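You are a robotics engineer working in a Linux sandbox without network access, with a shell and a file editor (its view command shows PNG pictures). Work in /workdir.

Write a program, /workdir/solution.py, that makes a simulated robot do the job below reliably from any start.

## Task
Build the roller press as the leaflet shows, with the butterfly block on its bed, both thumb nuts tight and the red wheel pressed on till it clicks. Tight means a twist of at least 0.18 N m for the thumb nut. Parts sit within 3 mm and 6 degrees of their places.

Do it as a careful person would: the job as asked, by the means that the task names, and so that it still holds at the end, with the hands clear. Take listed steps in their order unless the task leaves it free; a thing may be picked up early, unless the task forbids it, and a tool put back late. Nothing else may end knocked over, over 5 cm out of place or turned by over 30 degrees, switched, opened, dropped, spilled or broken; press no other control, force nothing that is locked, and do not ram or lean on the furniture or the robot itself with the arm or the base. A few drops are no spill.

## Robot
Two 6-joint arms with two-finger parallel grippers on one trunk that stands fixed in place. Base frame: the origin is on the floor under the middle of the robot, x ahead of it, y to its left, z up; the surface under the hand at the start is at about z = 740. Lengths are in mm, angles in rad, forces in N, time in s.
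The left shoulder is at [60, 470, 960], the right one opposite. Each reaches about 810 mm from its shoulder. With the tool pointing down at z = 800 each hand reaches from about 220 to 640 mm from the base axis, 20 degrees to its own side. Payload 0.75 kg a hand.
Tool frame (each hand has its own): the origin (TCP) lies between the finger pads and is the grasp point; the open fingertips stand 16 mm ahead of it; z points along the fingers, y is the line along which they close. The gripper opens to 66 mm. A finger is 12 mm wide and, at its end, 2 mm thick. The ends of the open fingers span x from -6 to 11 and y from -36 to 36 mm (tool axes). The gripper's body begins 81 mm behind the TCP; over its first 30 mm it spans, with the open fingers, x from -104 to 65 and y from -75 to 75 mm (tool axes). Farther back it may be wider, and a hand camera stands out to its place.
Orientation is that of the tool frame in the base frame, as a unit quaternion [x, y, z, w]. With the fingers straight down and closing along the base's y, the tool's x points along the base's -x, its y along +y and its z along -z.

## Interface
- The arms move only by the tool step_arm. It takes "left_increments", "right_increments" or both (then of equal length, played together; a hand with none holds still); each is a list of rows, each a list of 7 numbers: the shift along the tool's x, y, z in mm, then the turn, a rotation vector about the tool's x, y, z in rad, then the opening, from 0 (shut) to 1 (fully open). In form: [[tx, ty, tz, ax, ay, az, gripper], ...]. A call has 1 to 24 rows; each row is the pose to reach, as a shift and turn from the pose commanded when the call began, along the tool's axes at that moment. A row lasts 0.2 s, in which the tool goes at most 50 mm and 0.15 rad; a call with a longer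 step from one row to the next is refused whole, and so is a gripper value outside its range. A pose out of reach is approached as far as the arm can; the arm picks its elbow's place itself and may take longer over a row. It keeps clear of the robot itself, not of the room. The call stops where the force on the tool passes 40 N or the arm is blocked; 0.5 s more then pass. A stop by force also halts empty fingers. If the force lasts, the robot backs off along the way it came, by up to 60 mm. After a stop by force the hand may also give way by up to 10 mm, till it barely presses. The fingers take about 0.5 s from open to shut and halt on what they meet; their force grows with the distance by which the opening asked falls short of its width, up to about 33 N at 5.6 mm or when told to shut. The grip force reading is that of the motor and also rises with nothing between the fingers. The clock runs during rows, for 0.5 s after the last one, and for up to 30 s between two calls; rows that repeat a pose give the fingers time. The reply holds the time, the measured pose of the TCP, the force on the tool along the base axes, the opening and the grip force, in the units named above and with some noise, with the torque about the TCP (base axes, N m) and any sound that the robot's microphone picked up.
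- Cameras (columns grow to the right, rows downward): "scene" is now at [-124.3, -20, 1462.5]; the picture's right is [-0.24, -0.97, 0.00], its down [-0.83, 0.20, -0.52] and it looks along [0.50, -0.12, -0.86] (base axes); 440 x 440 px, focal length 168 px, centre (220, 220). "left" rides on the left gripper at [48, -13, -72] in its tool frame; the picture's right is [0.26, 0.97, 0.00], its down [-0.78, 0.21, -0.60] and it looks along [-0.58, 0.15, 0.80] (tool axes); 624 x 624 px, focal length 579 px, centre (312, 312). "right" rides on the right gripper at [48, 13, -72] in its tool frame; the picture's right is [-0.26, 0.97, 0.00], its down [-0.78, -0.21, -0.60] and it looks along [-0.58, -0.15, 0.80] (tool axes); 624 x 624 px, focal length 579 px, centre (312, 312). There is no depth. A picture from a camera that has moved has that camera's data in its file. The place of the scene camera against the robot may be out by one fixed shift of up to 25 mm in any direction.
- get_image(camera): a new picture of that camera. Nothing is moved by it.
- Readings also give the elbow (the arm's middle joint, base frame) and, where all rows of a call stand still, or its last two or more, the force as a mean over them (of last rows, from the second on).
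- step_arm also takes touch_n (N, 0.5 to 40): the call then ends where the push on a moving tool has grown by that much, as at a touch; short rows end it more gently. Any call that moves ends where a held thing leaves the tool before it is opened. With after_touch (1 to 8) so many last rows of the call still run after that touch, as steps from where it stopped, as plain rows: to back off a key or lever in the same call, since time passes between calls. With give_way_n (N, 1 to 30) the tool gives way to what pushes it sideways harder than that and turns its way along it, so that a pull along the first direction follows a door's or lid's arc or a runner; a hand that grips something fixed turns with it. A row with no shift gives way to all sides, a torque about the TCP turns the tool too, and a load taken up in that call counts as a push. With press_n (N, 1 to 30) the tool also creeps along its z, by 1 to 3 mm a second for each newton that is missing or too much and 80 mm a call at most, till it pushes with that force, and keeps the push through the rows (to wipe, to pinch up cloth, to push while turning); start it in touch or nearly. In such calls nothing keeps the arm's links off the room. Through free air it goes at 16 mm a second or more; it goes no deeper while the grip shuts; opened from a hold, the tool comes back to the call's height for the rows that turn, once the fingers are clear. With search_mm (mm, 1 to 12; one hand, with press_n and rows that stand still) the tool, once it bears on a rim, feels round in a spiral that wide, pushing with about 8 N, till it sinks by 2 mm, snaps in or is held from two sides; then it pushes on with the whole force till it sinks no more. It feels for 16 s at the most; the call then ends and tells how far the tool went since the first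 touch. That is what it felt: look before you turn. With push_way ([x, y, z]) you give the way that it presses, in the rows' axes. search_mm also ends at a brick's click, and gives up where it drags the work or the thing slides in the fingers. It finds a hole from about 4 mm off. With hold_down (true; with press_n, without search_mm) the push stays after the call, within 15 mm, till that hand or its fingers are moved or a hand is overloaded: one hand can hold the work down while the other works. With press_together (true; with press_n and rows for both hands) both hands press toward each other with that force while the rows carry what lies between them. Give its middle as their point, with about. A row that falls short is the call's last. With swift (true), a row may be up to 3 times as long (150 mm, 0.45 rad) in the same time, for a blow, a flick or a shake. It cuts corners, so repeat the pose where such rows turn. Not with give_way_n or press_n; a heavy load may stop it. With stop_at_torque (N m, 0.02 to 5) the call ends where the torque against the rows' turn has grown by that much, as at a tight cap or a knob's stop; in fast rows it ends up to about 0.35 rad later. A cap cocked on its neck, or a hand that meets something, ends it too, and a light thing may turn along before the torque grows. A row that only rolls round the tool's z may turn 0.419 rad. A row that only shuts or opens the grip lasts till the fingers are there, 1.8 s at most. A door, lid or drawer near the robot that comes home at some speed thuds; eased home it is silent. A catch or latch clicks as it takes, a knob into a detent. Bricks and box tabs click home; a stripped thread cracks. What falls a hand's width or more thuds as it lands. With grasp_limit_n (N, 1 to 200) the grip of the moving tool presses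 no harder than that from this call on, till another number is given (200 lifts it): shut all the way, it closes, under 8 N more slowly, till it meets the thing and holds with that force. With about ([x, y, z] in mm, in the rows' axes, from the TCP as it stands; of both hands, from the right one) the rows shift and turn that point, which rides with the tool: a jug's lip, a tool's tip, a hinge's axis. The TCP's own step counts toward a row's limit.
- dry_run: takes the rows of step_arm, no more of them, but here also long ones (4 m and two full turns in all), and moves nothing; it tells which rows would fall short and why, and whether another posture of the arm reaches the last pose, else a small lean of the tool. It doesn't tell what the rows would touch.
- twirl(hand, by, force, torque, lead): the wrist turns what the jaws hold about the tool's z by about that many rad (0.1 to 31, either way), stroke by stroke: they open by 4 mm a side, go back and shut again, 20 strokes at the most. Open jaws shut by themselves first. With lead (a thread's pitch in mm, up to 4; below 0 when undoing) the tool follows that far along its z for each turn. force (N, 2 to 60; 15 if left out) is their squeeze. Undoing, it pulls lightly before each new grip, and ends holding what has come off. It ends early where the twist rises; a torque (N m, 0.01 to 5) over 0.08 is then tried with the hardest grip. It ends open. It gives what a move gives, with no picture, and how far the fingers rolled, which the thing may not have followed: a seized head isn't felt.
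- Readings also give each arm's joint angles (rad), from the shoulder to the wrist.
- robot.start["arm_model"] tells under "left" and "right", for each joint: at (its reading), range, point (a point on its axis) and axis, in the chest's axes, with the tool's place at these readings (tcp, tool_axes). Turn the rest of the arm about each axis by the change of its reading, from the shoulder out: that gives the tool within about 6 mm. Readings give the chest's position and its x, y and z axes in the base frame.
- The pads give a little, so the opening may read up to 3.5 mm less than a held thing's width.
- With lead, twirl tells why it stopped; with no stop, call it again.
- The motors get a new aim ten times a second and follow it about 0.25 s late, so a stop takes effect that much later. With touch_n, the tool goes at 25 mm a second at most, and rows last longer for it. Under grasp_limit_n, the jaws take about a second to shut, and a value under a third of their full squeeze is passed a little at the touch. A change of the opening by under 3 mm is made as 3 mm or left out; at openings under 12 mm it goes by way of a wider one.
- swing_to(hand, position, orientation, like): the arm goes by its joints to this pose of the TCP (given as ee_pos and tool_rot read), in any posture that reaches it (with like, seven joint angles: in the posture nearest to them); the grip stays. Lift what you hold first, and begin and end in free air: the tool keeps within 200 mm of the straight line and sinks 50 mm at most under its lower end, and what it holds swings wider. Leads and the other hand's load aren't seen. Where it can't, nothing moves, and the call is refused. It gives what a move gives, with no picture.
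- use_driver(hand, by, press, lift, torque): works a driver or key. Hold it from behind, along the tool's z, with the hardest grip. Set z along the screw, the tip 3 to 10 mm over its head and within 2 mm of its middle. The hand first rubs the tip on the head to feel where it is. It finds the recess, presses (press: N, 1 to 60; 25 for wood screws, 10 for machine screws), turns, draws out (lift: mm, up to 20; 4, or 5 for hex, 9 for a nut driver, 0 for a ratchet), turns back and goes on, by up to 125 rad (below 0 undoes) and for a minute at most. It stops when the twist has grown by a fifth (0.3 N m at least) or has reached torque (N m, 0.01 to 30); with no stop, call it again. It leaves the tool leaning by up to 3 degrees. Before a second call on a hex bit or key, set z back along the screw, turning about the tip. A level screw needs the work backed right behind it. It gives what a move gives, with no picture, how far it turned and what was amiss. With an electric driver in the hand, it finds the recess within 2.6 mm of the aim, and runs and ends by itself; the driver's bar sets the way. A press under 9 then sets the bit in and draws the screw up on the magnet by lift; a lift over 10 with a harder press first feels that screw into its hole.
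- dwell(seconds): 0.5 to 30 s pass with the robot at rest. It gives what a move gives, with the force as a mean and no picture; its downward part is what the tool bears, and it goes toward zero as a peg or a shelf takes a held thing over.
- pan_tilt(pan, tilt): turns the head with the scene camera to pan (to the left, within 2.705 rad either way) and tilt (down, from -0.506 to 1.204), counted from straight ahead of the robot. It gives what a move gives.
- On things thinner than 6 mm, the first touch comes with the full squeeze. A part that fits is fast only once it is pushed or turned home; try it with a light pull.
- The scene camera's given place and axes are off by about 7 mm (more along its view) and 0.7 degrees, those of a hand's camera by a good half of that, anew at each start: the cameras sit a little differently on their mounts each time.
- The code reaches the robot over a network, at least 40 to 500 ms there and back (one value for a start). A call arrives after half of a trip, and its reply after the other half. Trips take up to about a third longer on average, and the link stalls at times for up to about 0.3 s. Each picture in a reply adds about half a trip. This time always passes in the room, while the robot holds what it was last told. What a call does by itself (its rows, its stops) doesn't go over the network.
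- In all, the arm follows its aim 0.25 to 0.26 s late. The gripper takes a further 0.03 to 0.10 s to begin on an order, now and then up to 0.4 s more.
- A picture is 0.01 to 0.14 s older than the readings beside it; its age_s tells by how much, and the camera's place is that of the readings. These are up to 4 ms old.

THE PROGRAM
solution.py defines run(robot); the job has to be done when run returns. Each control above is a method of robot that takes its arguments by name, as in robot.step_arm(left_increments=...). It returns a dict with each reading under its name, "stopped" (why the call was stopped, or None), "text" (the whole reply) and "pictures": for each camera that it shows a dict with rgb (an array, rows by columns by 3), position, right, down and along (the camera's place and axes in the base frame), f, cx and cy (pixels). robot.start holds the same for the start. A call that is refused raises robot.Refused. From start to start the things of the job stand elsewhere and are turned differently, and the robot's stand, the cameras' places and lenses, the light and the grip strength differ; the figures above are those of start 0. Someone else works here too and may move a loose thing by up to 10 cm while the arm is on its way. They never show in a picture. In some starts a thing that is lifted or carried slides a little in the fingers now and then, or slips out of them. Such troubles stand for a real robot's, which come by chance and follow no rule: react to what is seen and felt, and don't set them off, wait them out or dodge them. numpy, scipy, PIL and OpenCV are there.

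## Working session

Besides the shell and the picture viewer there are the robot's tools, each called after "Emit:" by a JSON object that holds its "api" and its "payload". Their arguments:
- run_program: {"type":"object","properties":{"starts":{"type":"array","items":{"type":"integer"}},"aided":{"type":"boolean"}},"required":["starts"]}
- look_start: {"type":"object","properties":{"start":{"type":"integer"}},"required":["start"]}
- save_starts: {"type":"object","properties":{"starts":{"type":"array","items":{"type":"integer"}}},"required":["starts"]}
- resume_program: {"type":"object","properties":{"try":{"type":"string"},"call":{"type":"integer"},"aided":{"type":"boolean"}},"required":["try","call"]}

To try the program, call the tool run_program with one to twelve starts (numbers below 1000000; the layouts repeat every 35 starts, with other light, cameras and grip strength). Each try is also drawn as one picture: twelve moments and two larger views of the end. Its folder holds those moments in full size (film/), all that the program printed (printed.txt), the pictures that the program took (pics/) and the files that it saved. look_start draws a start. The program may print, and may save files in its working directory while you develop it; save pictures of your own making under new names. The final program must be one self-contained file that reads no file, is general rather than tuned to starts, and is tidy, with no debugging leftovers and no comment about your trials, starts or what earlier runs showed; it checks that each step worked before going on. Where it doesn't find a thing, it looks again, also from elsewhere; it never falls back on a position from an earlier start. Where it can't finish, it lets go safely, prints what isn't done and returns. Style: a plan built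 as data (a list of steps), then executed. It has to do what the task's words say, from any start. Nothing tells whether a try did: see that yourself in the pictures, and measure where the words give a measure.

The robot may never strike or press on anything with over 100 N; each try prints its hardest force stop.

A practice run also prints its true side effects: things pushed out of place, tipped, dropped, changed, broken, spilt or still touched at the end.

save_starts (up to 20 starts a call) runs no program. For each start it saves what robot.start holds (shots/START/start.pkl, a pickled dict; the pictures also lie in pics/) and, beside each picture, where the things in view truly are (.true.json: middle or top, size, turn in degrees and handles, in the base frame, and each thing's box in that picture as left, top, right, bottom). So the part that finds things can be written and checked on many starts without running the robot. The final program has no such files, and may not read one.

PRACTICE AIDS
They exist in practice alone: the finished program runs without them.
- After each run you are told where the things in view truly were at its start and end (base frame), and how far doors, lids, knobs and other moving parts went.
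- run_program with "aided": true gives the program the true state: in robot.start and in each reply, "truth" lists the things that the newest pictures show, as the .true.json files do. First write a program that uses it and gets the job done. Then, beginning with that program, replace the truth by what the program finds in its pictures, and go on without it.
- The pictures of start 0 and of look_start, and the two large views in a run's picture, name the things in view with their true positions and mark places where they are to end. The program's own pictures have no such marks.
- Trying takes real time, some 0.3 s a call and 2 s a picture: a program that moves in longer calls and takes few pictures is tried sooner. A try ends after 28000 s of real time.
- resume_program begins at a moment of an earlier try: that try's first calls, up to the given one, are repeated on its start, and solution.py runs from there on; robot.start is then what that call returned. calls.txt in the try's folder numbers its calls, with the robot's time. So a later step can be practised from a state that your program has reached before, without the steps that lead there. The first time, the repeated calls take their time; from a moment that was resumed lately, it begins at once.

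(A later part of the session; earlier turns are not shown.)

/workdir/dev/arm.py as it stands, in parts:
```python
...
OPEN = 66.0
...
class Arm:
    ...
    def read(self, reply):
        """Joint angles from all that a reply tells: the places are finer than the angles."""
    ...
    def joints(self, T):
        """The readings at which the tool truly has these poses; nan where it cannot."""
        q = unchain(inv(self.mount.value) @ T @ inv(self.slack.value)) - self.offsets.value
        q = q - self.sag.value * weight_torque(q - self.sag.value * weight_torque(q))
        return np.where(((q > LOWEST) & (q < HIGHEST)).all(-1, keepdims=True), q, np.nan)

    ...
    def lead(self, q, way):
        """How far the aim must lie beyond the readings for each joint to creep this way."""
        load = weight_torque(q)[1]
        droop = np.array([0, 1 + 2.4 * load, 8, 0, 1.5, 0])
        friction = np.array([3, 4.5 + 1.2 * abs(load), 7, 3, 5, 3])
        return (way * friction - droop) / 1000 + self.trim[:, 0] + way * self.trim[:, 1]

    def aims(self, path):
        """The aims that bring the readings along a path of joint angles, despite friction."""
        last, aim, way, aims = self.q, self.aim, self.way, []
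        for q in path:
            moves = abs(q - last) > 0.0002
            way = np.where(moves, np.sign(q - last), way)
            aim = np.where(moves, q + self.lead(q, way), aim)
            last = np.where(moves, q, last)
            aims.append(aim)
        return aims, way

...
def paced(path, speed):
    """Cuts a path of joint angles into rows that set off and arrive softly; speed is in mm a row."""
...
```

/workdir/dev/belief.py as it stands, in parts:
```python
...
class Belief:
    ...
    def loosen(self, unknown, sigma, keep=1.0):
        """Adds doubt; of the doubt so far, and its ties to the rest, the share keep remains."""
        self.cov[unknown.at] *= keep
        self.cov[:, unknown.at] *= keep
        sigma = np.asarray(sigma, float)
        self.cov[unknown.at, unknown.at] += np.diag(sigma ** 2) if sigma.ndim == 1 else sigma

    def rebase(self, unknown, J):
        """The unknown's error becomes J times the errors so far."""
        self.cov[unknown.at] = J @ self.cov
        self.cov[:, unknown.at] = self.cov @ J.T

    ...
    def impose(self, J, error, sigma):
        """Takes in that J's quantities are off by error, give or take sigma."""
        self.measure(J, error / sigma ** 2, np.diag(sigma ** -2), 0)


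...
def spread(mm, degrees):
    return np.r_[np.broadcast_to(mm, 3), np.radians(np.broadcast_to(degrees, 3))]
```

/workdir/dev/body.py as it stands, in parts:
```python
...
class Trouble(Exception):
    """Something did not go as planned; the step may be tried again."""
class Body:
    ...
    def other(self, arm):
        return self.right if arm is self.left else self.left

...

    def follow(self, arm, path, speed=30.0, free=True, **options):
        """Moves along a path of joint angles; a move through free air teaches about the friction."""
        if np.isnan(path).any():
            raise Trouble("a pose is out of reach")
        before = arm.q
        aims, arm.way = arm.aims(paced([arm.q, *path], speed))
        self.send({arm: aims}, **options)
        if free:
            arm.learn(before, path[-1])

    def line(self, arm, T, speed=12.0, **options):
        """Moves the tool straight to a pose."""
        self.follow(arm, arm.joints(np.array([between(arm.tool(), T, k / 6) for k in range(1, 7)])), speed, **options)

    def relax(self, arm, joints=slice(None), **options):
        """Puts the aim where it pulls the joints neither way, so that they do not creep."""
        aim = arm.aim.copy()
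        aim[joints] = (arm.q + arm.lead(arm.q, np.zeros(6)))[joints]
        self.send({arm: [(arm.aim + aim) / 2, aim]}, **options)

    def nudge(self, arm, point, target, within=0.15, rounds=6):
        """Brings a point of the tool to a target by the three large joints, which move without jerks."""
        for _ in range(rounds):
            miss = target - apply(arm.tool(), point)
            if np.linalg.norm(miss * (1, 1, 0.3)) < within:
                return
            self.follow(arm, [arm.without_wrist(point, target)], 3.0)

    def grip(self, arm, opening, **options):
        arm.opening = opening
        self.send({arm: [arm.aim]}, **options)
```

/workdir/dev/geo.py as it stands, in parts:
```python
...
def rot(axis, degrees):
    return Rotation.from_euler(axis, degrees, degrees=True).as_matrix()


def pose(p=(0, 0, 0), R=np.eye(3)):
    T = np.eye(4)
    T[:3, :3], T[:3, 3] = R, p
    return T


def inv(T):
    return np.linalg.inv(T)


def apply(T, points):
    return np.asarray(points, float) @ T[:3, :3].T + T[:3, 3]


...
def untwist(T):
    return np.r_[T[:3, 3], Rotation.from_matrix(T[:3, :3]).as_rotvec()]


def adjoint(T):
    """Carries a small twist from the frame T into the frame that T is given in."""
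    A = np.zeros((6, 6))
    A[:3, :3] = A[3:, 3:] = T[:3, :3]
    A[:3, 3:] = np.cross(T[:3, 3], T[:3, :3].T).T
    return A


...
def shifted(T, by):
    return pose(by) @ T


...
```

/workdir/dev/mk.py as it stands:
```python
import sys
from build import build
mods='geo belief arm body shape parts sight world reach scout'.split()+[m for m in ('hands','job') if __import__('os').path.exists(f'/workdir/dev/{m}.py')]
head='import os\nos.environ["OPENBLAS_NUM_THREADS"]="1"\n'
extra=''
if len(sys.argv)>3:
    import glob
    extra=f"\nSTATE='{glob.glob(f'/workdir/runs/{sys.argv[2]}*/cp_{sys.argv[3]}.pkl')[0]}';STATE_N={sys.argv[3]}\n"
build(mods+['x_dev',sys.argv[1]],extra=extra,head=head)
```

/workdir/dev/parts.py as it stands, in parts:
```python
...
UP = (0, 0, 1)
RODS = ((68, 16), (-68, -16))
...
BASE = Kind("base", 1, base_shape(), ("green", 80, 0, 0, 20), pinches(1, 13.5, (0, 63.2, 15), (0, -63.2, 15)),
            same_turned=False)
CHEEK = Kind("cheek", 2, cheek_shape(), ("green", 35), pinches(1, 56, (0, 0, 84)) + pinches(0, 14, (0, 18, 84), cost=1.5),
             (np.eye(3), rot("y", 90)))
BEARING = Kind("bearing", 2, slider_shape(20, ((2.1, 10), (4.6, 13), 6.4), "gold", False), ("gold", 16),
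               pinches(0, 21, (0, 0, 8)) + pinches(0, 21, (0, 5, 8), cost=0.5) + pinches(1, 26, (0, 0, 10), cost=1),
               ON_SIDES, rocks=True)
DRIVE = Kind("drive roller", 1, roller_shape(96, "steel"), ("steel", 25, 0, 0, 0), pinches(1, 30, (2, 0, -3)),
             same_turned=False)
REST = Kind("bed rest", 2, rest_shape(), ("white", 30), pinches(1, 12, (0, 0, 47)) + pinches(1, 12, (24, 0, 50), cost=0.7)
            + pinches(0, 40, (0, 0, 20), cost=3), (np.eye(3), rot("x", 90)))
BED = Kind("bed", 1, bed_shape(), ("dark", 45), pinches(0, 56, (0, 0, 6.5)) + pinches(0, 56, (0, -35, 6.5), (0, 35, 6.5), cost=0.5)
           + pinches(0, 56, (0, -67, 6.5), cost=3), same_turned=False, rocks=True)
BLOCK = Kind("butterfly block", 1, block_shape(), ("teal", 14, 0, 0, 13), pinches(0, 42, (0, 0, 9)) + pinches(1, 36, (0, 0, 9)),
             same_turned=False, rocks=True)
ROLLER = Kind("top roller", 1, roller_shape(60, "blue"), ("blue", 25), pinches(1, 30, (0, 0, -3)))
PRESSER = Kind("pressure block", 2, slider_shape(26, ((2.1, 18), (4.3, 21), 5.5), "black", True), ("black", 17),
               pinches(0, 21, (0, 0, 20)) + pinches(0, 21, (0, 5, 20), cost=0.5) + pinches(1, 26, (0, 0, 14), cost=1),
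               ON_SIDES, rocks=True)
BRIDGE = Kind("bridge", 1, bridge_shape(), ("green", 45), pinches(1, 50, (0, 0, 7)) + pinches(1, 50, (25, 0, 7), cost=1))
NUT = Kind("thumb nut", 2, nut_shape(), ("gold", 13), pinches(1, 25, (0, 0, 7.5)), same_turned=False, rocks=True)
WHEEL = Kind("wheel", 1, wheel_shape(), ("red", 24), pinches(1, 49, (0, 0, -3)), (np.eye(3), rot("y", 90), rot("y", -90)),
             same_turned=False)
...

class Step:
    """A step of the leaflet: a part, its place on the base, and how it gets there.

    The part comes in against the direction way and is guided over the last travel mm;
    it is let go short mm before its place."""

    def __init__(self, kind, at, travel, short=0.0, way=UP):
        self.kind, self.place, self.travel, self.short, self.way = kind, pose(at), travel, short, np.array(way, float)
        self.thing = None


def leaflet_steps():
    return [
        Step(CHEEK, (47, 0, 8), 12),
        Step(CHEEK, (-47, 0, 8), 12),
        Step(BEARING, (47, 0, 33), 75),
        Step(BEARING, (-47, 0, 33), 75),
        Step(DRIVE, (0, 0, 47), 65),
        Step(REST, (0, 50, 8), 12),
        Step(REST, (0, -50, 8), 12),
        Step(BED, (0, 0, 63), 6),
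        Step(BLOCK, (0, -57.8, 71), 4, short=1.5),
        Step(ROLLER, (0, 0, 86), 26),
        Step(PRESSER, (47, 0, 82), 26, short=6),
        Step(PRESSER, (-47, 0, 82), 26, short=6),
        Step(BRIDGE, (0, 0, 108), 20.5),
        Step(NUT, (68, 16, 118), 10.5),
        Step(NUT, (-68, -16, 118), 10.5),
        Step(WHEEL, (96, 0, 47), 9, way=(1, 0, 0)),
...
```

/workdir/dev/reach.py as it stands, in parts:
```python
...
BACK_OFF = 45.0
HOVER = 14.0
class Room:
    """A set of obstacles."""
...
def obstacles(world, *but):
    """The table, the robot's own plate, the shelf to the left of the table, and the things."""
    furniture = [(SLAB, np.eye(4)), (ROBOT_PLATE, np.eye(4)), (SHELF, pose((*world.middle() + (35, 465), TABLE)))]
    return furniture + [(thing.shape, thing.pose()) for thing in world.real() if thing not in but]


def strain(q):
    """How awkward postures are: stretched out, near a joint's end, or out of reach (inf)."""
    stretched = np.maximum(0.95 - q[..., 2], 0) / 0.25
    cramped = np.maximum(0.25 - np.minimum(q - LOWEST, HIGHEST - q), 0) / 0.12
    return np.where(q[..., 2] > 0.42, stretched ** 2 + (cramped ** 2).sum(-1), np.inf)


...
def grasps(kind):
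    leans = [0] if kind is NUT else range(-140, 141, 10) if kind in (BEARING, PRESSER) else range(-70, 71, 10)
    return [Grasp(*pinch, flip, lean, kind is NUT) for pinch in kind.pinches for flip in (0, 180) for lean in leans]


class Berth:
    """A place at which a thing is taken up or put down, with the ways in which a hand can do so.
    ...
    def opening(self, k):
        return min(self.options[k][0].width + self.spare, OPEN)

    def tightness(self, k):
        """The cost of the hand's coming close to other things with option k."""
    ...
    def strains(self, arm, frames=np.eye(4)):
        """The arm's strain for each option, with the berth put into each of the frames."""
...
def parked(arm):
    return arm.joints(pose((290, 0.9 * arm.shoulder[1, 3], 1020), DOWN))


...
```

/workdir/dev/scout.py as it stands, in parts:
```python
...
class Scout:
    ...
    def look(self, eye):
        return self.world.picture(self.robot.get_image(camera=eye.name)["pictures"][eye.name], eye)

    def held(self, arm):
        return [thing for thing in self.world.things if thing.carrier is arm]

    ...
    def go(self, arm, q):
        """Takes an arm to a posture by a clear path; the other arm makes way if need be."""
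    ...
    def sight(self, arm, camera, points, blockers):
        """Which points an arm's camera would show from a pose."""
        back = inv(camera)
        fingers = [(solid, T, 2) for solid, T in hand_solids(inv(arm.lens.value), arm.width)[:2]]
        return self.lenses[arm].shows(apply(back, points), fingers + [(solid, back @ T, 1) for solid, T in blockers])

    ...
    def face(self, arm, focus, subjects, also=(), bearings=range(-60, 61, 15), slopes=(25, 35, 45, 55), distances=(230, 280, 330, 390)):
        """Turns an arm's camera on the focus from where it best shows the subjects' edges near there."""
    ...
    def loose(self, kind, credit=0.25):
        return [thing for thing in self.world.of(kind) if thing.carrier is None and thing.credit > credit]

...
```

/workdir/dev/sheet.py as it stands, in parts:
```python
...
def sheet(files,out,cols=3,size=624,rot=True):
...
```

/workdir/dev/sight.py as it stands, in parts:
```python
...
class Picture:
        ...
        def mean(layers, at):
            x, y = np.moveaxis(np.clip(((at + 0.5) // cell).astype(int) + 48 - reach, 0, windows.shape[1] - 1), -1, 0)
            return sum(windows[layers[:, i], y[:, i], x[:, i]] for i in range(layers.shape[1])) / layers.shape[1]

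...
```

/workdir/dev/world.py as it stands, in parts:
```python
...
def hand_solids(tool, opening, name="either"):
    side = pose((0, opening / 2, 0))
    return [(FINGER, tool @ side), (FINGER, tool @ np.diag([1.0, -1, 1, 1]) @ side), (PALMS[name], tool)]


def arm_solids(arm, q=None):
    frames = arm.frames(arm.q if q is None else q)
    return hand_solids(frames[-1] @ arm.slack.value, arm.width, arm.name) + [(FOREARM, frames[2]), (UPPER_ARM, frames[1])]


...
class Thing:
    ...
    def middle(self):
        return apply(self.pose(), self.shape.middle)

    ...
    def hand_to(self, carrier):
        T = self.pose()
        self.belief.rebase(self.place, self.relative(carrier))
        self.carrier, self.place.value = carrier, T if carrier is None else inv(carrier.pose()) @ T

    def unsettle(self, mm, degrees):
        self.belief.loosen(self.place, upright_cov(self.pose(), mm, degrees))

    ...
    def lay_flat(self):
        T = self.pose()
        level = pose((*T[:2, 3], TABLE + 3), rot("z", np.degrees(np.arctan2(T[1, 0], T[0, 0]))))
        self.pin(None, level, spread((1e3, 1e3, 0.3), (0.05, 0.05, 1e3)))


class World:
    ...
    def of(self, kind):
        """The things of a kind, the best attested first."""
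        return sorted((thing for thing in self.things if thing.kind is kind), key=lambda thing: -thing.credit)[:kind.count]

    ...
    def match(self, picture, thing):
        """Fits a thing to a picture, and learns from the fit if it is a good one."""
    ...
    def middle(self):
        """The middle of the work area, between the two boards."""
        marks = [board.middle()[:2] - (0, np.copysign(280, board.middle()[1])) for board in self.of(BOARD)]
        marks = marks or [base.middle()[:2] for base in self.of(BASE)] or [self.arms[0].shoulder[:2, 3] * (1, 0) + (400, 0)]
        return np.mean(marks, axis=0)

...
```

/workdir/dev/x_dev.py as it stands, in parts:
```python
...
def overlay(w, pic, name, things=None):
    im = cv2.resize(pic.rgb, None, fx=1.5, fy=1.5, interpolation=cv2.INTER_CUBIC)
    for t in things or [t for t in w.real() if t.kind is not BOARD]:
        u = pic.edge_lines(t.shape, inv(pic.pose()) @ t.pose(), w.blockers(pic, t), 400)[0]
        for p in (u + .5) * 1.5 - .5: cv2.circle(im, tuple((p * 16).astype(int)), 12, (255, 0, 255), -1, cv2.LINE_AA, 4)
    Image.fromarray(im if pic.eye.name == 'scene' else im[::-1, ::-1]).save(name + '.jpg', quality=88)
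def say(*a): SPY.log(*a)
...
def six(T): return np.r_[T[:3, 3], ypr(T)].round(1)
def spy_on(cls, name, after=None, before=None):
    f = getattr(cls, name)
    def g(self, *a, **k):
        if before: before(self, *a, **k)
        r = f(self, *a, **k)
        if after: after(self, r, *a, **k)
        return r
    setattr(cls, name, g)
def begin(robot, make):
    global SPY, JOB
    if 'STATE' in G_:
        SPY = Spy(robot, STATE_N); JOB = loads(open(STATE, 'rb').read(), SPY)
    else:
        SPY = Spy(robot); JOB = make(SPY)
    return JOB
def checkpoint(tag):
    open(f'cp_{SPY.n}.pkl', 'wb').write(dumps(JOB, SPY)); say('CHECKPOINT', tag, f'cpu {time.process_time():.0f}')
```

```bash
cd /workdir && cat runs/015*/log.txt; cat > dev/sh.py <<'E'
import sys,glob
from PIL import Image,ImageDraw
# sh.py RUN cols size n1 n2 ... (or last:N)
run,cols,size=sys.argv[1],int(sys.argv[2]),int(sys.argv[3])
f=sorted(glob.glob(f'/workdir/runs/{run}*/o*.jpg'));sel=[]
for a in sys.argv[4:]:
    if a.startswith('last:'): sel+=f[-int(a[5:]):]
    elif '-' in a: lo,hi=map(int,a.split('-'));sel+=[p for p in f if lo<=int(p[-8:-4])<=hi]
    else: sel+=[p for p in f if int(p[-8:-4])==int(a)]
W=Image.new('RGB',(cols*size,(len(sel)+cols-1)//cols*size))
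for i,p in enumerate(sel):
    m=Image.open(p).resize((size,size),Image.LANCZOS);ImageDraw.Draw(m).text((3,3),p[-8:-4],fill=(255,255,0));W.paste(m,(i%cols*size,i//cols*size))
W.save('/tmp/a.png')
E
python3 dev/sh.py 015 3 500 last:6
```

```text
[28 51] CHECKPOINT bearings cpu 7
[79 175] CHECKPOINT survey cpu 57
[79 175] leaflet 1 [651.9 -80.7 747.1  -0.2   5.   -5.4]
[79 175] base 1 [415.1 -83.1 742.8  -0.    0.  110. ]
[79 175] board 1 [ 407.2 -381.1  739.5   -0.3    0.1    0.4]
[79 175] wheel 1 [342.8  97.5 772.4  -0.   -0.6  90.6]
[79 175] top roller 1 [346.6 221.8 763.7   0.   -0.3  90.6]
[79 175] cheek 1 [502.1 208.5 747.3   0.2  -0.4  90.7]
[79 175] bearing 1 [306.4 312.9 745.9 -10.7  10.2  43.7]
[79 175] bed rest 1 [473.3 112.3 747.5  -0.5  -0.   90.2]
[79 175] drive roller 0.95 [406.3 222.6 764.2   0.    1.1 -89.1]
[79 175] board 0.98 [402.3 182.1 741.6   0.5  -0.    0.5]
[79 175] bridge 1 [ 451.6 -381.8  754.2   -0.2   -0.     0.4]
[79 175] thumb nut 0.64 [ 306.7 -444.2  749.7    1.4   -1.3    9.9]
[79 175] bed 1 [ 452.4 -294.1  753.5   -0.6   -0.2  -89.4]
[79 175] pressure block 1 [ 320.7 -364.6  747.    -0.4    0.5  118.9]
[79 175] pressure block 1 [ 438.9 -219.4  740.9   -0.1   -0.2   12.1]
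[79 175] thumb nut 1 [ 315.2 -316.2  747.1    0.4    0.7 -180. ]
[79 175] butterfly block 0.85 [ 715.8 -433.3  740.4    0.1    0.7  161.4]
[79 175] bed rest 0.45 [531.2 111.  745.8  -1.7   1.1  89.7]
[79 175] bearing 0.42 [281.8 257.7 746.5   2.3  -0.3 -53.2]
[79 175] cheek 0.7 [502.1 273.9 747.5   0.2  -0.2  90.4]
[79 175] [[-0.91  2.94 -4.19  0.36  5.19  3.22]
 [ 1.06  0.01  2.15 -0.55 -0.09 -1.26]]
[79 175] [[ 0.63  0.53  1.5  -0.86  1.98  2.35]
 [ 1.5  -0.39  0.06 -1.54 -5.08 -2.22]]
[80 180] grasp 0 [ 354.3 -100.8  767.7 -180.    -0.   -70. ] 0.0
[91 195] CHECKPOINT held cpu 57
[91 195] width 13.4 [2.  4.4 0.7] [-0.8  0.1 -0.5  0.2  0.1 -0.2]
[94 200] start q 0.81 base [416.  -83.2 742.6   0.1   0.1 110.1] in hand [   5.7  -63.8   25.9 -179.6   -0.  -179.9] lag [-0.27  1.93 -3.51 -0.08  5.   -2.  ] F [1.9 2.6 0.1] [-0.28, 0.26, -0.05] 13.4
[96 202] drag q 0.8 base [408.9 -86.  742.7   0.1   0.1 109.5] in hand [   5.   -63.6   26.2 -179.3    0.2  179.9] lag [ 32.12 -17.42  14.08   8.47  -4.35   8.95] F [11.7  6.5 -3.8] [-0.29, 0.26, 0.07] 13.4
[98 205] drag q 0.8 base [403.3 -88.6 742.9   0.1   0.1 108.8] in hand [   4.8  -63.4   26.9 -178.8    0.4  179.8] lag [ 34.24 -16.96  13.56   7.54   1.61  11.01] F [11.7  6.2 -4.9] [-0.21, 0.34, 0.08] 13.4
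[100 207] drag q 0.78 base [396.7 -91.6 742.8   0.1   0.1 107.9] in hand [   4.8  -63.2   27.8 -178.2    0.4  179.8] lag [ 32.88 -13.77   7.06   8.24   6.26   9.23] F [ 9.   5.6 -6.3] [-0.23, 0.42, 0.08] 13.4
[102 210] turn q 0.78 base [397.6 -90.3 742.2   0.1   0.1 104.9] in hand [   0.9  -62.9   27.8 -178.6    1.4  176. ] lag [ 11.44  14.01  -7.5    7.89 -11.54  59.6 ] F [-2.8 -7.6 10. ] [-0.3, 0.41, 0.46] 14.2
[104 214] turn q 0.78 base [399.5 -88.6 742.4   0.1   0.2 101.5] in hand [  -2.3  -63.3   27.1 -178.9    2.2  172.5] lag [ 9.59 14.36 -7.7   8.48 -8.9  56.58] F [ -3.6 -10.8   4.5] [-0.01, 0.06, 0.52] 14.9
```

View /tmp/a.png

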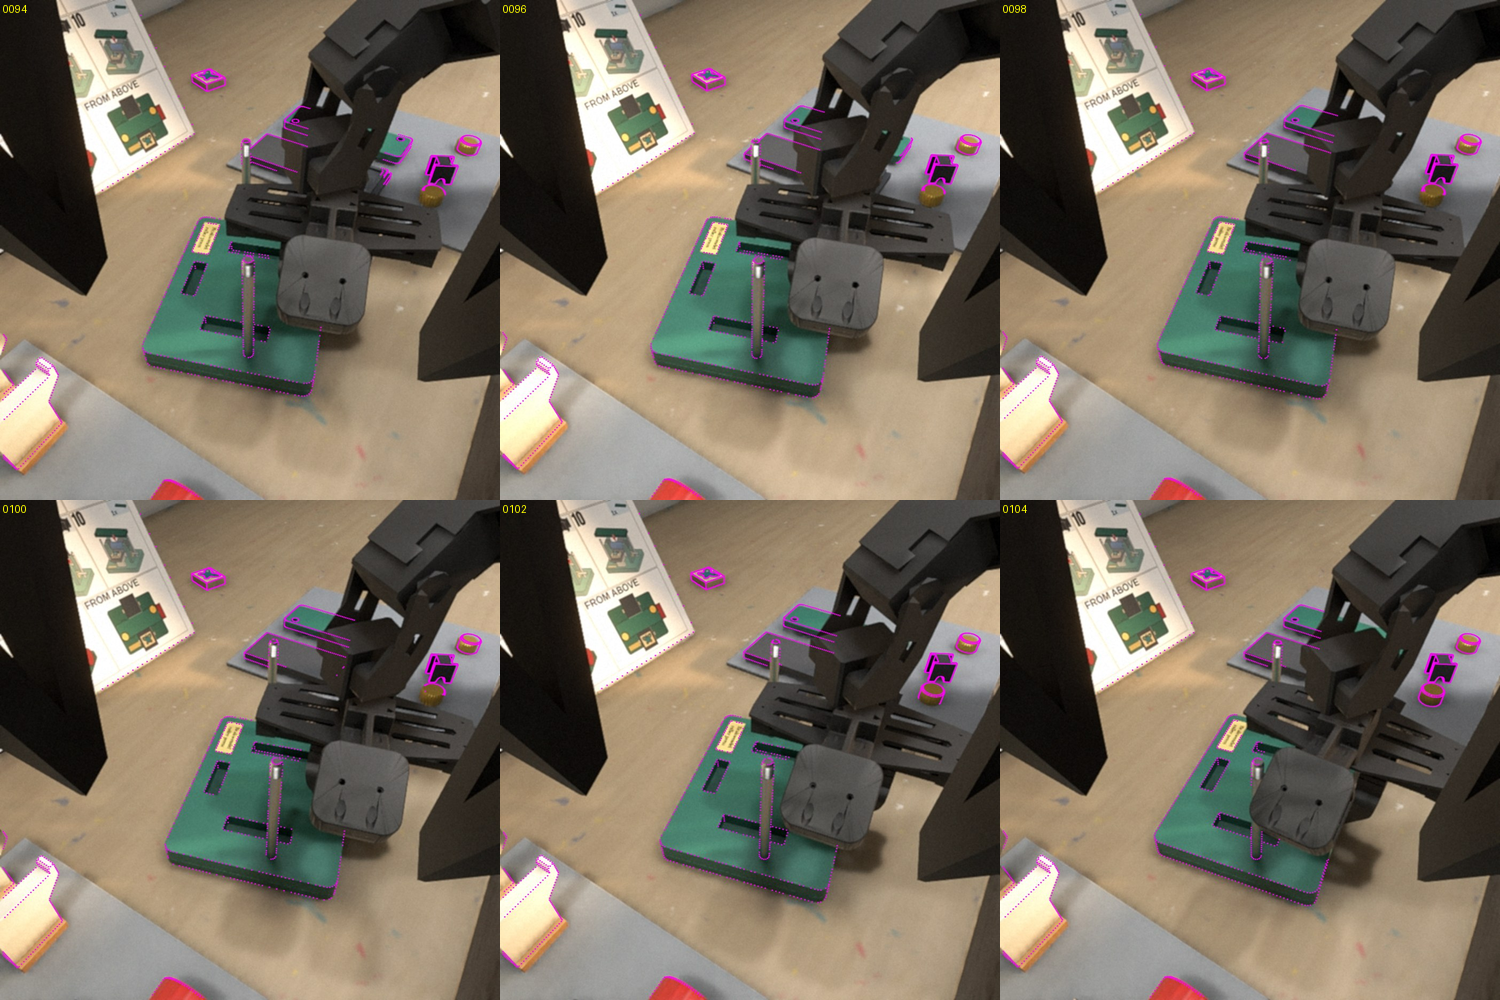

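```bash
cd /workdir/dev
python3 - <<'E'
s=open('arm.py').read()
s=s.replace('''    def aims(self, path):
        """The aims that bring the readings along a path of joint angles, despite friction."""''','''    def lag(self):
        """How far the joints are held back by something else than their friction."""
        slack = self.aim - self.q
        return slack - slack.clip(*np.sort([self.lead(self.q, way * np.ones(6)) for way in (-1, 1)], axis=0))

    def aims(self, path, load=0):
        """The aims that bring the readings along a path of joint angles, despite friction and a load."""''')
s=s.replace("q + self.lead(q, way), aim)","q + self.lead(q, way) + load, aim)")
open('arm.py','w').write(s)
s=open('body.py').read()
s=s.replace("def follow(self, arm, path, speed=30.0, free=True, **options):","def follow(self, arm, path, speed=30.0, free=True, load=0, **options):")
s=s.replace("arm.aims(paced([arm.q, *path], speed))","arm.aims(paced([arm.q, *path], speed), load)")
s=s.replace('''    def nudge(self, arm, point, target, within=0.15, rounds=6):''','''    def nudge(self, arm, point, target, within=0.15, rounds=6, free=True):''').replace("target)], 3.0)","target)], 3.0, free)")
open('body.py','w').write(s)
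s=open('world.py').read()
s=s.replace('''    def unsettle(self''','''    def turn(self, twin):
        """Counts the thing as turned in a way that leaves it looking the same."""
        J = np.zeros((6, len(self.belief.cov)))
        J[:, self.place.at] = adjoint(inv(twin))
        self.belief.rebase(self.place, J)
        self.place.value = self.place.value @ twin

    def unsettle(self''')
open('world.py','w').write(s)
s=open('parts.py').read()
a=s.index('class Step:')
s=s[:a]+'''class Step:
    """A step of the leaflet: a part, its place on the base, and how it gets there.

    The part comes in against the direction way, guided by the part of the earlier step host (else by the base)
    over the last travel mm; it is let go short mm before its place."""

    def __init__(self, kind, at, travel, host=None, short=0.0, way=UP):
        self.kind, self.place, self.travel, self.short, self.way = kind, pose(at), travel, short, np.array(way, float)
        self.host, self.thing = host, None


def leaflet_steps():
    cheeks = [Step(CHEEK, (x, 0, 8), 12) for x in (47, -47)]
    drive, bed = Step(DRIVE, (0, 0, 47), 65), Step(BED, (0, 0, 63), 6)
    return [
        *cheeks,
        *(Step(BEARING, (x, 0, 33), 75, cheek) for x, cheek in zip((47, -47), cheeks)),
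        drive,
        *(Step(REST, (0, y, 8), 12) for y in (50, -50)),
        bed,
        Step(BLOCK, (0, -57.8, 71), 4, bed, short=1.5),
        Step(ROLLER, (0, 0, 86), 26),
        *(Step(PRESSER, (x, 0, 82), 26, cheek, short=6) for x, cheek in zip((47, -47), cheeks)),
        Step(BRIDGE, (0, 0, 108), 20.5),
        *(Step(NUT, (x, y, 118), 10.5) for x, y in RODS),
        Step(WHEEL, (96, 0, 47), 9, drive, way=(1, 0, 0)),
    ]
'''
open('parts.py','w').write(s)
E
cat > hands.py <<'E'
from scout import *


class Hands(Scout):
    """Takes things up and puts them down, by sight."""

    def watch(self, eye, *things):
        """Takes a picture and measures the things in it; gives the fit of the last."""
        picture = self.look(eye)
        return [self.world.match(picture, thing) for thing in things][-1]

    def take(self, arm, thing, berth, k):
        """Shuts a hand on a loose thing in the way of a berth's option."""
        grasp = berth.options[k][0]
        thing.turn(thing.kind.twins[k % len(thing.kind.twins)])
        ready = lambda back: thing.pose() @ grasp.T @ pose((0, 0, -back))
        self.go(arm, arm.joints(ready(BACK_OFF)))
        self.body.grip(arm, OPEN)
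        self.watch(arm, thing)
        self.body.grip(arm, berth.opening(k))
        self.body.line(arm, ready(18))
        self.watch(arm, thing)
        self.body.line(arm, ready(0), 5)
        self.body.nudge(arm, (0, 0, 0), ready(0)[:3, 3], 0.5, 2)
        self.body.relax(arm)
        self.body.grip(arm, 0)
        if not -5 < arm.width - grasp.width < 2.5:
            raise Trouble(f"the {thing.kind.name} is not between the fingers")
        thing.hand_to(arm)
        self.belief.loosen(thing.place, adjoint(grasp.T) @ np.diag(spread((0.7, 3, 0.7), (4, 1.5, 4)) ** 2) @ adjoint(grasp.T).T)
        error = untwist(thing.place.value @ grasp.T)
        J = np.zeros((6, len(self.belief.cov)))
        J[:, thing.place.at] = adjoint(thing.place.value)
        self.belief.impose(J, -error, spread((1e3, 0.5, 1e3), (1, 1e3, 1)))

    def release(self, arm, opening, carrier=None):
        """Lets go of what a hand holds, and draws the hand back."""
        self.body.relax(arm)
        for thing in self.held(arm):
            thing.hand_to(carrier)
        self.body.grip(arm, opening)
        self.body.line(arm, arm.tool() @ pose((0, 0, -BACK_OFF)), 8)

    def haul(self, arm, base, stops):
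        """Drags the base over the table through some poses."""
        hold = inv(base.place.value)
        for T in stops:
            for _ in range(3):
                self.body.follow(arm, [arm.joints(T @ hold)], 6, free=False, load=0.9 * arm.lag())
                if np.linalg.norm(untwist(inv(T @ hold) @ arm.tool()) / spread(14, 9)) < 1:
                    break
            else:
                return

    def observe(self, arm, thing, host, T):
        """Turns the other hand's camera on the place where a thing is about to enter its host."""
        tool = T @ inv(thing.place.value)
        also = hand_solids(tool, arm.width, arm.name) + arm_solids(arm)
        focus = apply(T, thing.shape.middle * (1, 1, 0))
        return self.face(self.body.other(arm), focus, [(thing.shape, T), (host.shape, host.pose())], also)

    def align(self, arm, thing, target, eyes, hosts):
        """Brings a held thing to the pose target(), by what the cameras show."""
        for _ in range(4):
            for eye in eyes:
                self.watch(eye, *hosts, thing)
            error = untwist(inv(target()) @ thing.pose())
            if np.linalg.norm(error / spread(2, 0.7)) > 1:
                self.body.line(arm, target() @ inv(thing.place.value), 5)
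            self.body.relax(arm, slice(3, 6))
            self.body.nudge(arm, thing.place.value[:3, 3], target()[:3, 3], 0.3)
            if np.linalg.norm(error / spread((0.8, 0.8, 2), 0.7)) < 1:
                return

    def enter(self, arm, thing, mouth, way):
        """Leads a held thing the first few mm into its guide. False if it sticks at the mouth."""
        tip = thing.place.value[:3, 3]
        for out in (2, 1, 0, -1.2, -2.5, -4.5, -7):
            self.body.nudge(arm, tip, mouth + way * out, 0.15, 4 if out > 0 else 1, free=out > 1)
            if (thing.pose()[:3, 3] - mouth) @ way < -3:
                return True
        return False
E
cat > job.py <<'E'
from hands import *


class Job(Hands):
    """Builds the press."""

    def __init__(self, robot):
        super().__init__(robot)
        self.belief, self.steps, self.base = self.body.belief, leaflet_steps(), None

    def drag_base(self, site):
        base, lane = self.base, self.world.middle()[1] + 16
        here = base.pose()
        turn = (yaw_of(site) - yaw_of(here) + 180) % 360 - 180
        marks = np.array([(*here[:2, 3], 0), (here[0, 3], lane, 0), (site[0, 3] + 25, lane, turn), (*site[:2, 3], turn)])
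        run = np.r_[0, np.cumsum(np.linalg.norm(np.diff(marks, axis=0) * (1, 1, 1.5), axis=1))]
        marks = np.array([np.interp(np.linspace(0, run[-1], int(run[-1] / 14) + 2), run, column) for column in marks.T]).T
        stops = np.array([pose((x, y, here[2, 3]), rot("z", yaw_of(here) + a)) for x, y, a in marks])
        berth = Berth(BASE, here, UP, 0, Room(obstacles(self.world, base)), 6)
        best = []
        for arm in self.body.arms:
            q = arm.joints(stops[:, None] @ inv(here) @ berth.tools)
            goes = np.cumprod((strain(q) < 5) & (abs(np.diff(q, axis=0, prepend=q[:1])).max(2) < 0.6), axis=0)
            costs = berth.strains(arm) + [grasp.cost for grasp, _ in berth.options] + 20 * (1 - goes.mean(0))
            costs += [berth.tightness(k) if cost < np.inf else 0 for k, cost in enumerate(costs)]
            best.append((costs.min(), arm, costs.argmin(), goes[:, costs.argmin()].sum()))
        _, arm, k, count = min(best, key=lambda choice: choice[0])
        self.go(self.body.other(arm), parked(self.body.other(arm)))
        self.take(arm, base, berth, k)
        self.haul(arm, base, stops[1:count])
        self.release(arm, berth.opening(k))
        base.unsettle((6, 6, 0), (0, 0, 6))
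        base.lay_flat()
        self.body.grip(arm, OPEN)
        self.go(arm, parked(arm))
        for eye in self.body.arms:
            self.face(eye, base.middle(), [(base.shape, base.pose())], slopes=(40, 50, 60), distances=(300, 360))
            self.watch(eye, base)

    def host(self, step):
        return self.base if step.host is None else step.host.thing

    def target(self, step, out=0.0):
        """The pose of a step's part, so many mm before its place."""
        frame = self.base.pose() if step.host is None else step.host.thing.pose() @ inv(step.host.place)
        return frame @ shifted(step.place, step.way * out)

    def plan(self, step):
        """The easiest way for a loose part to get to its place in one grip."""
        place = Berth(step.kind, self.target(step, step.short), self.base.pose()[:3, :3] @ step.way,
                      step.travel + HOVER - step.short, Room(obstacles(self.world)), 7)
        ways = []
        for arm in self.body.arms:
            puts, put_costs = place.best(arm)
            for thing in self.loose(step.kind):
                pick = Berth(step.kind, thing.pose(), UP, 22, Room(obstacles(self.world, thing)), 14)
                takes, take_costs = pick.best(arm)
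                costs = put_costs + take_costs + [grasp.cost for grasp in grasps(step.kind)]
                g = costs.argmin()
                ways.append((costs[g], arm, thing, pick, takes[g], place, puts[g]))
        return min(ways, key=lambda way: way[0])

    def fetch(self, step):
        cost, arm, thing, pick, k, place, m = self.plan(step)
        if cost == np.inf:
            raise Trouble(f"no way to grip the {step.kind.name}")
        self.go(self.body.other(arm), parked(self.body.other(arm)))
        self.take(arm, thing, pick, k)
        self.body.line(arm, shifted(arm.tool(), (0, 0, 22)), 6, free=False)
        thing.unsettle(1, 1.5)
        self.watch(arm, thing)
        thing.turn(inv(step.kind.twins[m % len(step.kind.twins)]))
        step.thing, step.opening = thing, place.opening(m)

    def insert(self, step):
        thing, host = step.thing, self.host(step)
        arm, hosts = thing.carrier, list(dict.fromkeys([self.base, host]))
        way = self.base.pose()[:3, :3] @ step.way
        self.go(arm, arm.joints(self.target(step, step.travel + HOVER) @ inv(thing.place.value)))
        thing.unsettle(1, 1.5)
        seen = self.observe(arm, thing, host, self.target(step, step.travel + 4))
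        eyes = [arm] + [self.body.other(arm)] * seen
        for eye in eyes:
            self.watch(eye, *hosts, thing)
        self.body.line(arm, self.target(step, step.travel + 5) @ inv(thing.place.value), 5)
        self.align(arm, thing, lambda: self.target(step, step.travel + 4), eyes, hosts)
        if not self.enter(arm, thing, self.target(step, step.travel)[:3, 3], way):
            raise Trouble(f"the {step.kind.name} does not go in")
        self.body.line(arm, self.target(step, step.short or -2.5) @ inv(thing.place.value), 4, free=False)
        self.release(arm, step.opening, self.base)
        thing.unsettle(1, 1.5)
        for eye in eyes:
            self.watch(eye, *hosts, thing)
E
cat >> geo.py <<'E'


def yaw_of(T):
    return np.degrees(np.arctan2(T[1, 0], T[0, 0]))
E
sed -i 's/rot("z", np.degrees(np.arctan2(T\[1, 0\], T\[0, 0\])))/rot("z", yaw_of(T))/' world.py
cat > x_spy.py <<'E'
def rel(t):
    return six(inv(JOB.base.pose()) @ t.pose()) if getattr(JOB, 'base', None) else ''
def _watch(self, eye, *things):
    picture = self.look(eye); fits = []
    for t in things:
        fits.append(self.world.match(picture, t))
    overlay(self.world, picture, f'o{SPY.n:04d}', list(things))
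    say('  watch', eye.name, ' | '.join(f'{t.kind.name} ' + (f'q{f.quality:.2f} sh{f.share:.2f} su{f.surprise:.0f}' if f else 'none') for t, f in zip(things, fits)), rel(things[-1]) if things[-1].kind is not BASE else six(things[-1].pose()))
    return fits[-1]
Hands.watch = _watch
spy_on(World, 'review', after=lambda w, r, p: overlay(w, p, f'o{SPY.n:04d}'))
spy_on(Hands, 'take', before=lambda s, a, t, b, k: say('take', a.name, t.kind.name, 'lean', b.options[k][0].lean, 'w', b.options[k][0].width, six(t.pose())), after=lambda s, r, a, t, b, k: say('  took', a.width, six(t.place.value @ b.options[k][0].T)))
spy_on(Hands, 'release', before=lambda s, a, *r: say('release', [rel(t) for t in s.held(a)], 'lag', (a.lag() * 1000).round(0), a.force))
def _nudged(b, r, arm, point, target, *a, **k):
    if VERBOSE: say('    nudge miss', (target - apply(arm.tool(), point)).round(2), [rel(t) for t in JOB.held(arm)], 'lag', (arm.lag() * 1000).round(0), arm.force)
spy_on(Body, 'nudge', after=_nudged)
VERBOSE = True
E
sed -i "s/build(mods+\['x_dev',sys.argv\[1\]\]/build(mods+['x_dev','x_spy',sys.argv[1]]/" mk.py
cat > x_try.py <<'E'
def run(robot):
    S = begin(robot, Job)
    try:
        S.__class__ = Job; S.belief = S.body.belief; S.steps = leaflet_steps(); S.base = S.world.of(BASE)[0]
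        spy_on(Body, 'follow', after=lambda b, r, a, *x, **k: say('    haul', six(a.tool() @ S.base.place.value), (a.lag() * 1000).round(0), a.force, a.width) if 'load' in k else 0)
        x, y = S.world.middle()
        S.drag_base(pose((x - 115, y + 40, 743), rot('z', 65))); checkpoint('dragged')
        for st in S.steps[:1]:
            S.fetch(st); checkpoint('fetched'); S.insert(st); checkpoint('inserted')
    except Exception: say(traceback.format_exc()); print(traceback.format_exc())
E
python3 mk.py x_try 015 79
```

```text
(no output)
```

Emit:
{"api": "resume_program", "payload": {"try": "015_start1", "call": 79, "aided": true}}

```text
start 1: the program ran to its end; ended at 217 s after 27 calls; force stops 0; side effects: press base is still touched; picture: runs/016_start1/film.png
truly, at the start (base frame, mm): press base middle [412.0, -84.0, 805.0], turned 110.0 degrees; slotted cheek middle [502.0, 270.0, 796.0], turned -90.0 degrees; brass bearing middle [281.0, 256.0, 756.0], turned -54.0 degrees; pressure block middle [435.0, -220.0, 753.0], turned -168.0 degrees; bed rest middle [527.0, 110.0, 777.0], turned -90.0 degrees; slotted cheek middle [502.0, 205.0, 796.0], turned -90.0 degrees; brass bearing middle [307.0, 314.0, 754.0], turned -137.0 degrees; pressure block middle [316.0, -364.0, 759.0], turned -62.0 degrees; bed rest middle [472.0, 110.0, 777.0], turned -90.0 degrees; drive roller middle [407.0, 202.0, 761.0], turned 180.0 degrees; top roller middle [347.0, 220.0, 761.0], turned -179.0 degrees; press bed middle [447.0, -295.0, 759.0], turned -90.0 degrees; butterfly printing block middle [709.0, -435.0, 747.0], turned 161.0 degrees; press bridge middle [447.0, -382.0, 758.0], turned 0.0 degrees; thumb nut middle [311.0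, -316.0, 753.0], turned -121.0 degrees; thumb nut middle [303.0, -443.0, 753.0], turned -87.0 degrees
truly, at the end (base frame, mm): press base middle [304.0, -77.0, 805.0], turned 62.0 degrees; slotted cheek middle [502.0, 270.0, 796.0], turned -90.0 degrees; brass bearing middle [281.0, 256.0, 756.0], turned -54.0 degrees; bed rest middle [527.0, 110.0, 777.0], turned -90.0 degrees; slotted cheek middle [502.0, 205.0, 796.0], turned -90.0 degrees; brass bearing middle [307.0, 314.0, 754.0], turned -137.0 degrees; pressure block middle [316.0, -364.0, 759.0], turned -62.0 degrees; bed rest middle [472.0, 110.0, 777.0], turned -90.0 degrees; drive roller middle [407.0, 202.0, 761.0], turned 180.0 degrees; top roller middle [347.0, 220.0, 761.0], turned -179.0 degrees; press bed middle [447.0, -295.0, 759.0], turned -90.0 degrees; butterfly printing block middle [709.0, -435.0, 747.0], turned 161.0 degrees; press bridge middle [447.0, -382.0, 758.0], turned 0.0 degrees; thumb nut middle [311.0, -316.0, 753.0], turned -121.0 degrees; thumb nut middle [303.0, -443.0, 753.0], turned -87.0 degrees; hand wheel middle [342.0, 96.0, 771.0], turned 167.0 degrees
Traceback (most recent call last):
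  File "solution.py", line 1756, in run
    S.drag_base(pose((x - 115, y + 40, 743), rot('z', 65))); checkpoint('dragged')
    ~~~~~~~~~~~^^^^^^^^^^^^^^^^^^^^^^^^^^^^^^^^^^^^^^^^^^^^
  File "solution.py", line 1603, in drag_base
    self.release(arm, berth.opening(k))
    ~~~~~~~~~~~~^^^^^^^^^^^^^^^^^^^^^^^
  File "solution.py", line 1716, in g
    r = f(self, *a, **k)
  File "solution.py", line 1529, in release
    self.body.relax(arm)
    ~~~~~~~~~~~~~~~^^^^^
  File "solution.py", line 424, in relax
    self.send({arm: [(arm.aim + aim) / 2, aim]}, **options)
    ~~~~~~~~~^^^^^^^^^^^^^^^^^^^^^^^^^^^^^^^^^^^^^^^^^^^^^^
  File "solution.py", line 389, in send
    stopped = self.note(self.robot.step_arm(**rows, **options))["stopped"]
                        ~~~~~~~~~~~~~~~~~~~^^^^^^^^^^^^^^^^^^^
  File "solution.py", line 1696, in call
    r = getattr(self.r, name)(**k)
Refused: row 1 steps farther than a row can; nothing moved
```

```bash
cd /workdir && cat runs/016*/log.txt | grep -v '^ ' | head -40; tail -3 runs/016*/calls.txt
```

```text
[80 179] take right base lean 0 w 13.5 [415.1 -83.1 742.8  -0.    0.  110. ]
[83 185]   watch right base q0.80 sh0.35 su5 [415.3 -83.  742.8  -0.    0.  110. ]
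[86 188]   watch right base q0.75 sh0.22 su4 [415.3 -82.9 742.8  -0.    0.  110. ]
[88 191]     nudge miss [ 0.   -0.12  0.72] [] lag [ 0.  0.  0. -0.  0.  3.] [-4.7 -4.5  1.1]
[90 193]   took 13.4 [ 0.9 -0.  -0.5 -0.   0.1  0. ]
[91 194]     haul [412.5 -85.1 743.5  -0.5   0.1 107.3] [15. -1.  3.  8.  2. 43.] [ 8.3  4.5 -1. ] 13.4
[92 197]     haul [399.9 -87.  744.   -0.4  -0.2  99.5] [26.  0.  3. 10.  4. 31.] [ 9.5  5.7 -5.1] 13.4
[93 198]     haul [388.2 -87.3 743.9  -0.3  -0.2  94.8] [35.  0.  0. 11. 11. 24.] [8.9 0.5 0.5] 13.4
[94 200]     haul [380.4 -88.7 743.9  -0.2   0.3  91. ] [50.  0.  3. 16.  3. 39.] [ 6.7 -4.4  3.4] 13.4
[95 202]     haul [359.  -83.6 743.8   0.1  -0.1  84.7] [40.  0.  2. 12.  0.  9.] [ 6.  -1.3 -5.1] 13.4
[96 204]     haul [358.2 -84.1 744.5  -0.4   0.   83.8] [50.  3.  1. 15. -0. 63.] [ 7.8 -2.7  7.1] 13.4
[97 206]     haul [349.6 -88.7 744.5  -0.6  -0.2  75.3] [64.  5.  1. 24.  0. 50.] [10.2 -3.5  7.9] 14.6
[98 207]     haul [336.6 -86.  744.2  -0.3  -0.1  71.1] [72.  4.  0. 28. -0. 50.] [ 7.  -7.4  2.2] 14.2
[99 209]     haul [322.3 -83.9 743.8  -0.1  -0.3  66.3] [72.  4.  3. 26.  0. 46.] [13.7 -4.6  9.7] 13.9
[100 211]     haul [315.9 -81.3 743.9  -0.2  -0.1  64.9] [81.  7.  0. 28.  1. 53.] [11.7 -8.4  9.9] 13.4
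[101 212]     haul [311.1 -79.1 743.9  -0.3  -0.2  63.3] [104.  17. -18.  32.  10.  45.] [  8.9 -12.4   8.5] 13.4
[102 213]     haul [308.9 -77.8 743.7  -0.2  -0.   63. ] [119.  23. -29.  34.  15.  26.] [  7.7 -13.8   9.3] 13.4
[103 214]     haul [306.6 -76.5 743.7  -0.2   0.1  62.9] [153.  39. -60.  33.  27.  30.] [  6.7 -13.3   8. ] 13.4
[104 215]     haul [306.3 -76.  743.8  -0.1   0.3  62.8] [184.  50. -80.  32.  30.  32.] [  5.3 -15.4   8.6] 13.4
[105 217]     haul [306.2 -75.7 743.8  -0.3   0.4  62.8] [209.  59. -96.  34.  31.  32.] [  5.4 -17.5  11.2] 13.4
[105 217] release [array([ 0.,  0.,  0., -0.,  0., -0.])] lag [209.  59. -96.  34.  31.  32.] [  5.4 -17.5  11.2]
[106 217] Traceback (most recent call last):
Refused: row 1 steps farther than a row can; nothing moved

103 214.1 s step_arm
104 215.3 s step_arm
105 216.6 s step_arm
```

```bash
cd /workdir && ls runs/016*/ runs/016*/film; cat > solution.py <<'E'
import numpy as np
from PIL import Image
def run(robot):
    print(robot.start['text'][:1500])
    for c in ('scene','right'):
        p=robot.get_image(camera=c)['pictures'][c]
    for k in range(2):
        r=robot.step_arm(right_increments=[[0,0,0,0,0,0,0]]*3);print(r['right_ee_pos'],r['right_ft_force'],r['right_joint angles'])
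    r=robot.step_arm(right_increments=[[0,0,0,0,0,0,.35]]*5);print(r['right_ee_pos'],r['right_ft_force'],r['right_joint angles'])
    r=robot.step_arm(right_increments=[[0,0,-4*k,0,0,0,.35] for k in range(1,11)]);print(r['right_ee_pos'],r['right_ft_force'],r['right_joint angles'])
    r=robot.step_arm(right_increments=[[0,0,0,0,0,0,.35]]*3);print(r['text'])
E
```

```text
runs/016_start1/:
calls.txt
film
film.png
log.txt
o0083.jpg
o0086.jpg
pics
printed.txt
solution.py

runs/016_start1/film:
00_0s.png
01_17s.png
02_40s.png
03_51s.png
04_74s.png
05_97s.png
06_110s.png
07_133s.png
08_151s.png
09_168s.png
10_200s.png
11_217s.png
```

Emit:
{"api": "resume_program", "payload": {"try": "016_start1", "call": 105}}

```text
start 1: the program ran to its end; ended at 225 s after 7 calls; force stops 0; side effects: none; picture: runs/017_start1/film.png
truly, at the start (base frame, mm): press base middle [412.0, -84.0, 805.0], turned 110.0 degrees; slotted cheek middle [502.0, 270.0, 796.0], turned -90.0 degrees; brass bearing middle [281.0, 256.0, 756.0], turned -54.0 degrees; pressure block middle [435.0, -220.0, 753.0], turned -168.0 degrees; bed rest middle [527.0, 110.0, 777.0], turned -90.0 degrees; slotted cheek middle [502.0, 205.0, 796.0], turned -90.0 degrees; brass bearing middle [307.0, 314.0, 754.0], turned -137.0 degrees; pressure block middle [316.0, -364.0, 759.0], turned -62.0 degrees; bed rest middle [472.0, 110.0, 777.0], turned -90.0 degrees; drive roller middle [407.0, 202.0, 761.0], turned 180.0 degrees; top roller middle [347.0, 220.0, 761.0], turned -179.0 degrees; press bed middle [447.0, -295.0, 759.0], turned -90.0 degrees; butterfly printing block middle [709.0, -435.0, 747.0], turned 161.0 degrees; press bridge middle [447.0, -382.0, 758.0],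 turned 0.0 degrees; thumb nut middle [311.0, -316.0, 753.0], turned -121.0 degrees; thumb nut middle [303.0, -443.0, 753.0], turned -87.0 degrees
truly, at the end (base frame, mm): press base middle [291.0, -72.0, 805.0], turned 64.0 degrees; slotted cheek middle [502.0, 270.0, 796.0], turned -90.0 degrees; brass bearing middle [281.0, 256.0, 756.0], turned -54.0 degrees; bed rest middle [527.0, 110.0, 777.0], turned -90.0 degrees; slotted cheek middle [502.0, 205.0, 796.0], turned -90.0 degrees; brass bearing middle [307.0, 314.0, 754.0], turned -137.0 degrees; pressure block middle [316.0, -364.0, 759.0], turned -62.0 degrees; bed rest middle [472.0, 110.0, 777.0], turned -90.0 degrees; drive roller middle [407.0, 202.0, 761.0], turned 180.0 degrees; top roller middle [347.0, 220.0, 761.0], turned -179.0 degrees; press bed middle [447.0, -295.0, 759.0], turned -90.0 degrees; butterfly printing block middle [709.0, -435.0, 747.0], turned 161.0 degrees; press bridge middle [447.0, -382.0, 758.0], turned 0.0 degrees; thumb nut middle [311.0, -316.0, 753.0], turned -121.0 degrees; thumb nut middle [303.0, -443.0, 753.0], turned -87.0 degrees; hand wheel middle [342.0, 96.0, 771.0], turned 167.0 degrees
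clock: 216.6
left_ee_pos: [291.3, 426.1, 1017.0]
left_tool_rot: [-0.001, 1.0, 0.009, 0.004]
left_ft_force: [0.4, -0.4, 1.1]
left_torque: [-0.05, 0.0, 0.0]
left_gripper_width: 66.0
left_grip_force: 0.0
left_joint angles: [0.204, -0.401, 0.0, 2.115, -0.017, 1.424, 0.208]
left_elbow: [-0.9, 482.9, 1259.0]
right_ee_pos: [253.4, -49.0, 767.3]
right_tool_rot: [-0.515, 0.857, 0.002, -0.017]
right_ft_force: [4.8, -17.8, 10.2]
right_torque: [0.17, 0.05, -0.09]
right_gripper_width: 13.4
right_grip_force: 32.5
right_joint angles: [1.131, 0.681, 0.0, 1.571, 0.028, 0.916, 0.03]
right_elbow: [160.0, -256.9, 1156.1]
right hand out of reach, approached as far as the arm can: row 3 (row 3: the arm would meet the robot's body; short by 5.0 mm and 0.0 rad)
right joints allow a turn about the tool's z of: [0.0, -0.873]
chest position: [0.1, -0.3, 959.9]
chest axes: [[1.0, 0.0, -0.0001], [0.0, 1.0, 0.0003], [0.0001, -0.0003, 1.0]]
head pan, tilt: [-0.131, 0.874]
[253.3, -48.8, 767.3] [5.0, -17.1, 9.8] [1.131, 0.681, 0.0, 1.569, 0.028, 0.918, 0.031]
[253.2, -48.7, 767.3] [4.7, -17.6, 10.7] [1.131, 0.682, 0.0, 1.569, 0.028, 0.918, 0.033]
[246.9, -44.8, 765.7] [5.3, -12.2, 7.6] [1.147, 0.686, 0.0, 1.566, 0.028, 0.915, 0.038]
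[219.1, -36.2, 790.9] [1.3, 1.1, -4.0] [1.204, 0.641, 0.0, 1.552, 0.042, 0.995, 0.033]
clock: 225.2
left_ee_pos: [291.2, 426.1, 1017.1]
left_tool_rot: [-0.002, 1.0, 0.009, 0.005]
left_ft_force: [1.0, 0.8, -0.2]
left_mean force: [0.87, -0.63, 0.14]
left_torque: [-0.02, 0.04, 0.0]
left_gripper_width: 66.0
left_grip_force: 0.0
left_joint angles: [0.204, -0.403, 0.0, 2.115, -0.019, 1.422, 0.208]
left_elbow: [-0.9, 482.9, 1259.0]
right_ee_pos: [218.7, -35.7, 791.4]
right_tool_rot: [-0.543, 0.839, 0.002, -0.028]
right_ft_force: [1.1, 0.8, -5.0]
right_mean force: [1.01, 0.79, -3.88]
right_torque: [0.11, -0.1, 0.06]
right_gripper_width: 23.3
right_grip_force: 0.1
right_joint angles: [1.206, 0.641, 0.0, 1.55, 0.042, 0.997, 0.033]
right_elbow: [140.9, -258.0, 1165.1]
right joints allow a turn about the tool's z of: [2.967, -2.967]
chest position: [-0.0, -0.1, 959.9]
chest axes: [[1.0, 0.0, 0.0], [0.0, 1.0, 0.0], [0.0, 0.0, 1.0]]
head pan, tilt: [-0.131, 0.874]
```

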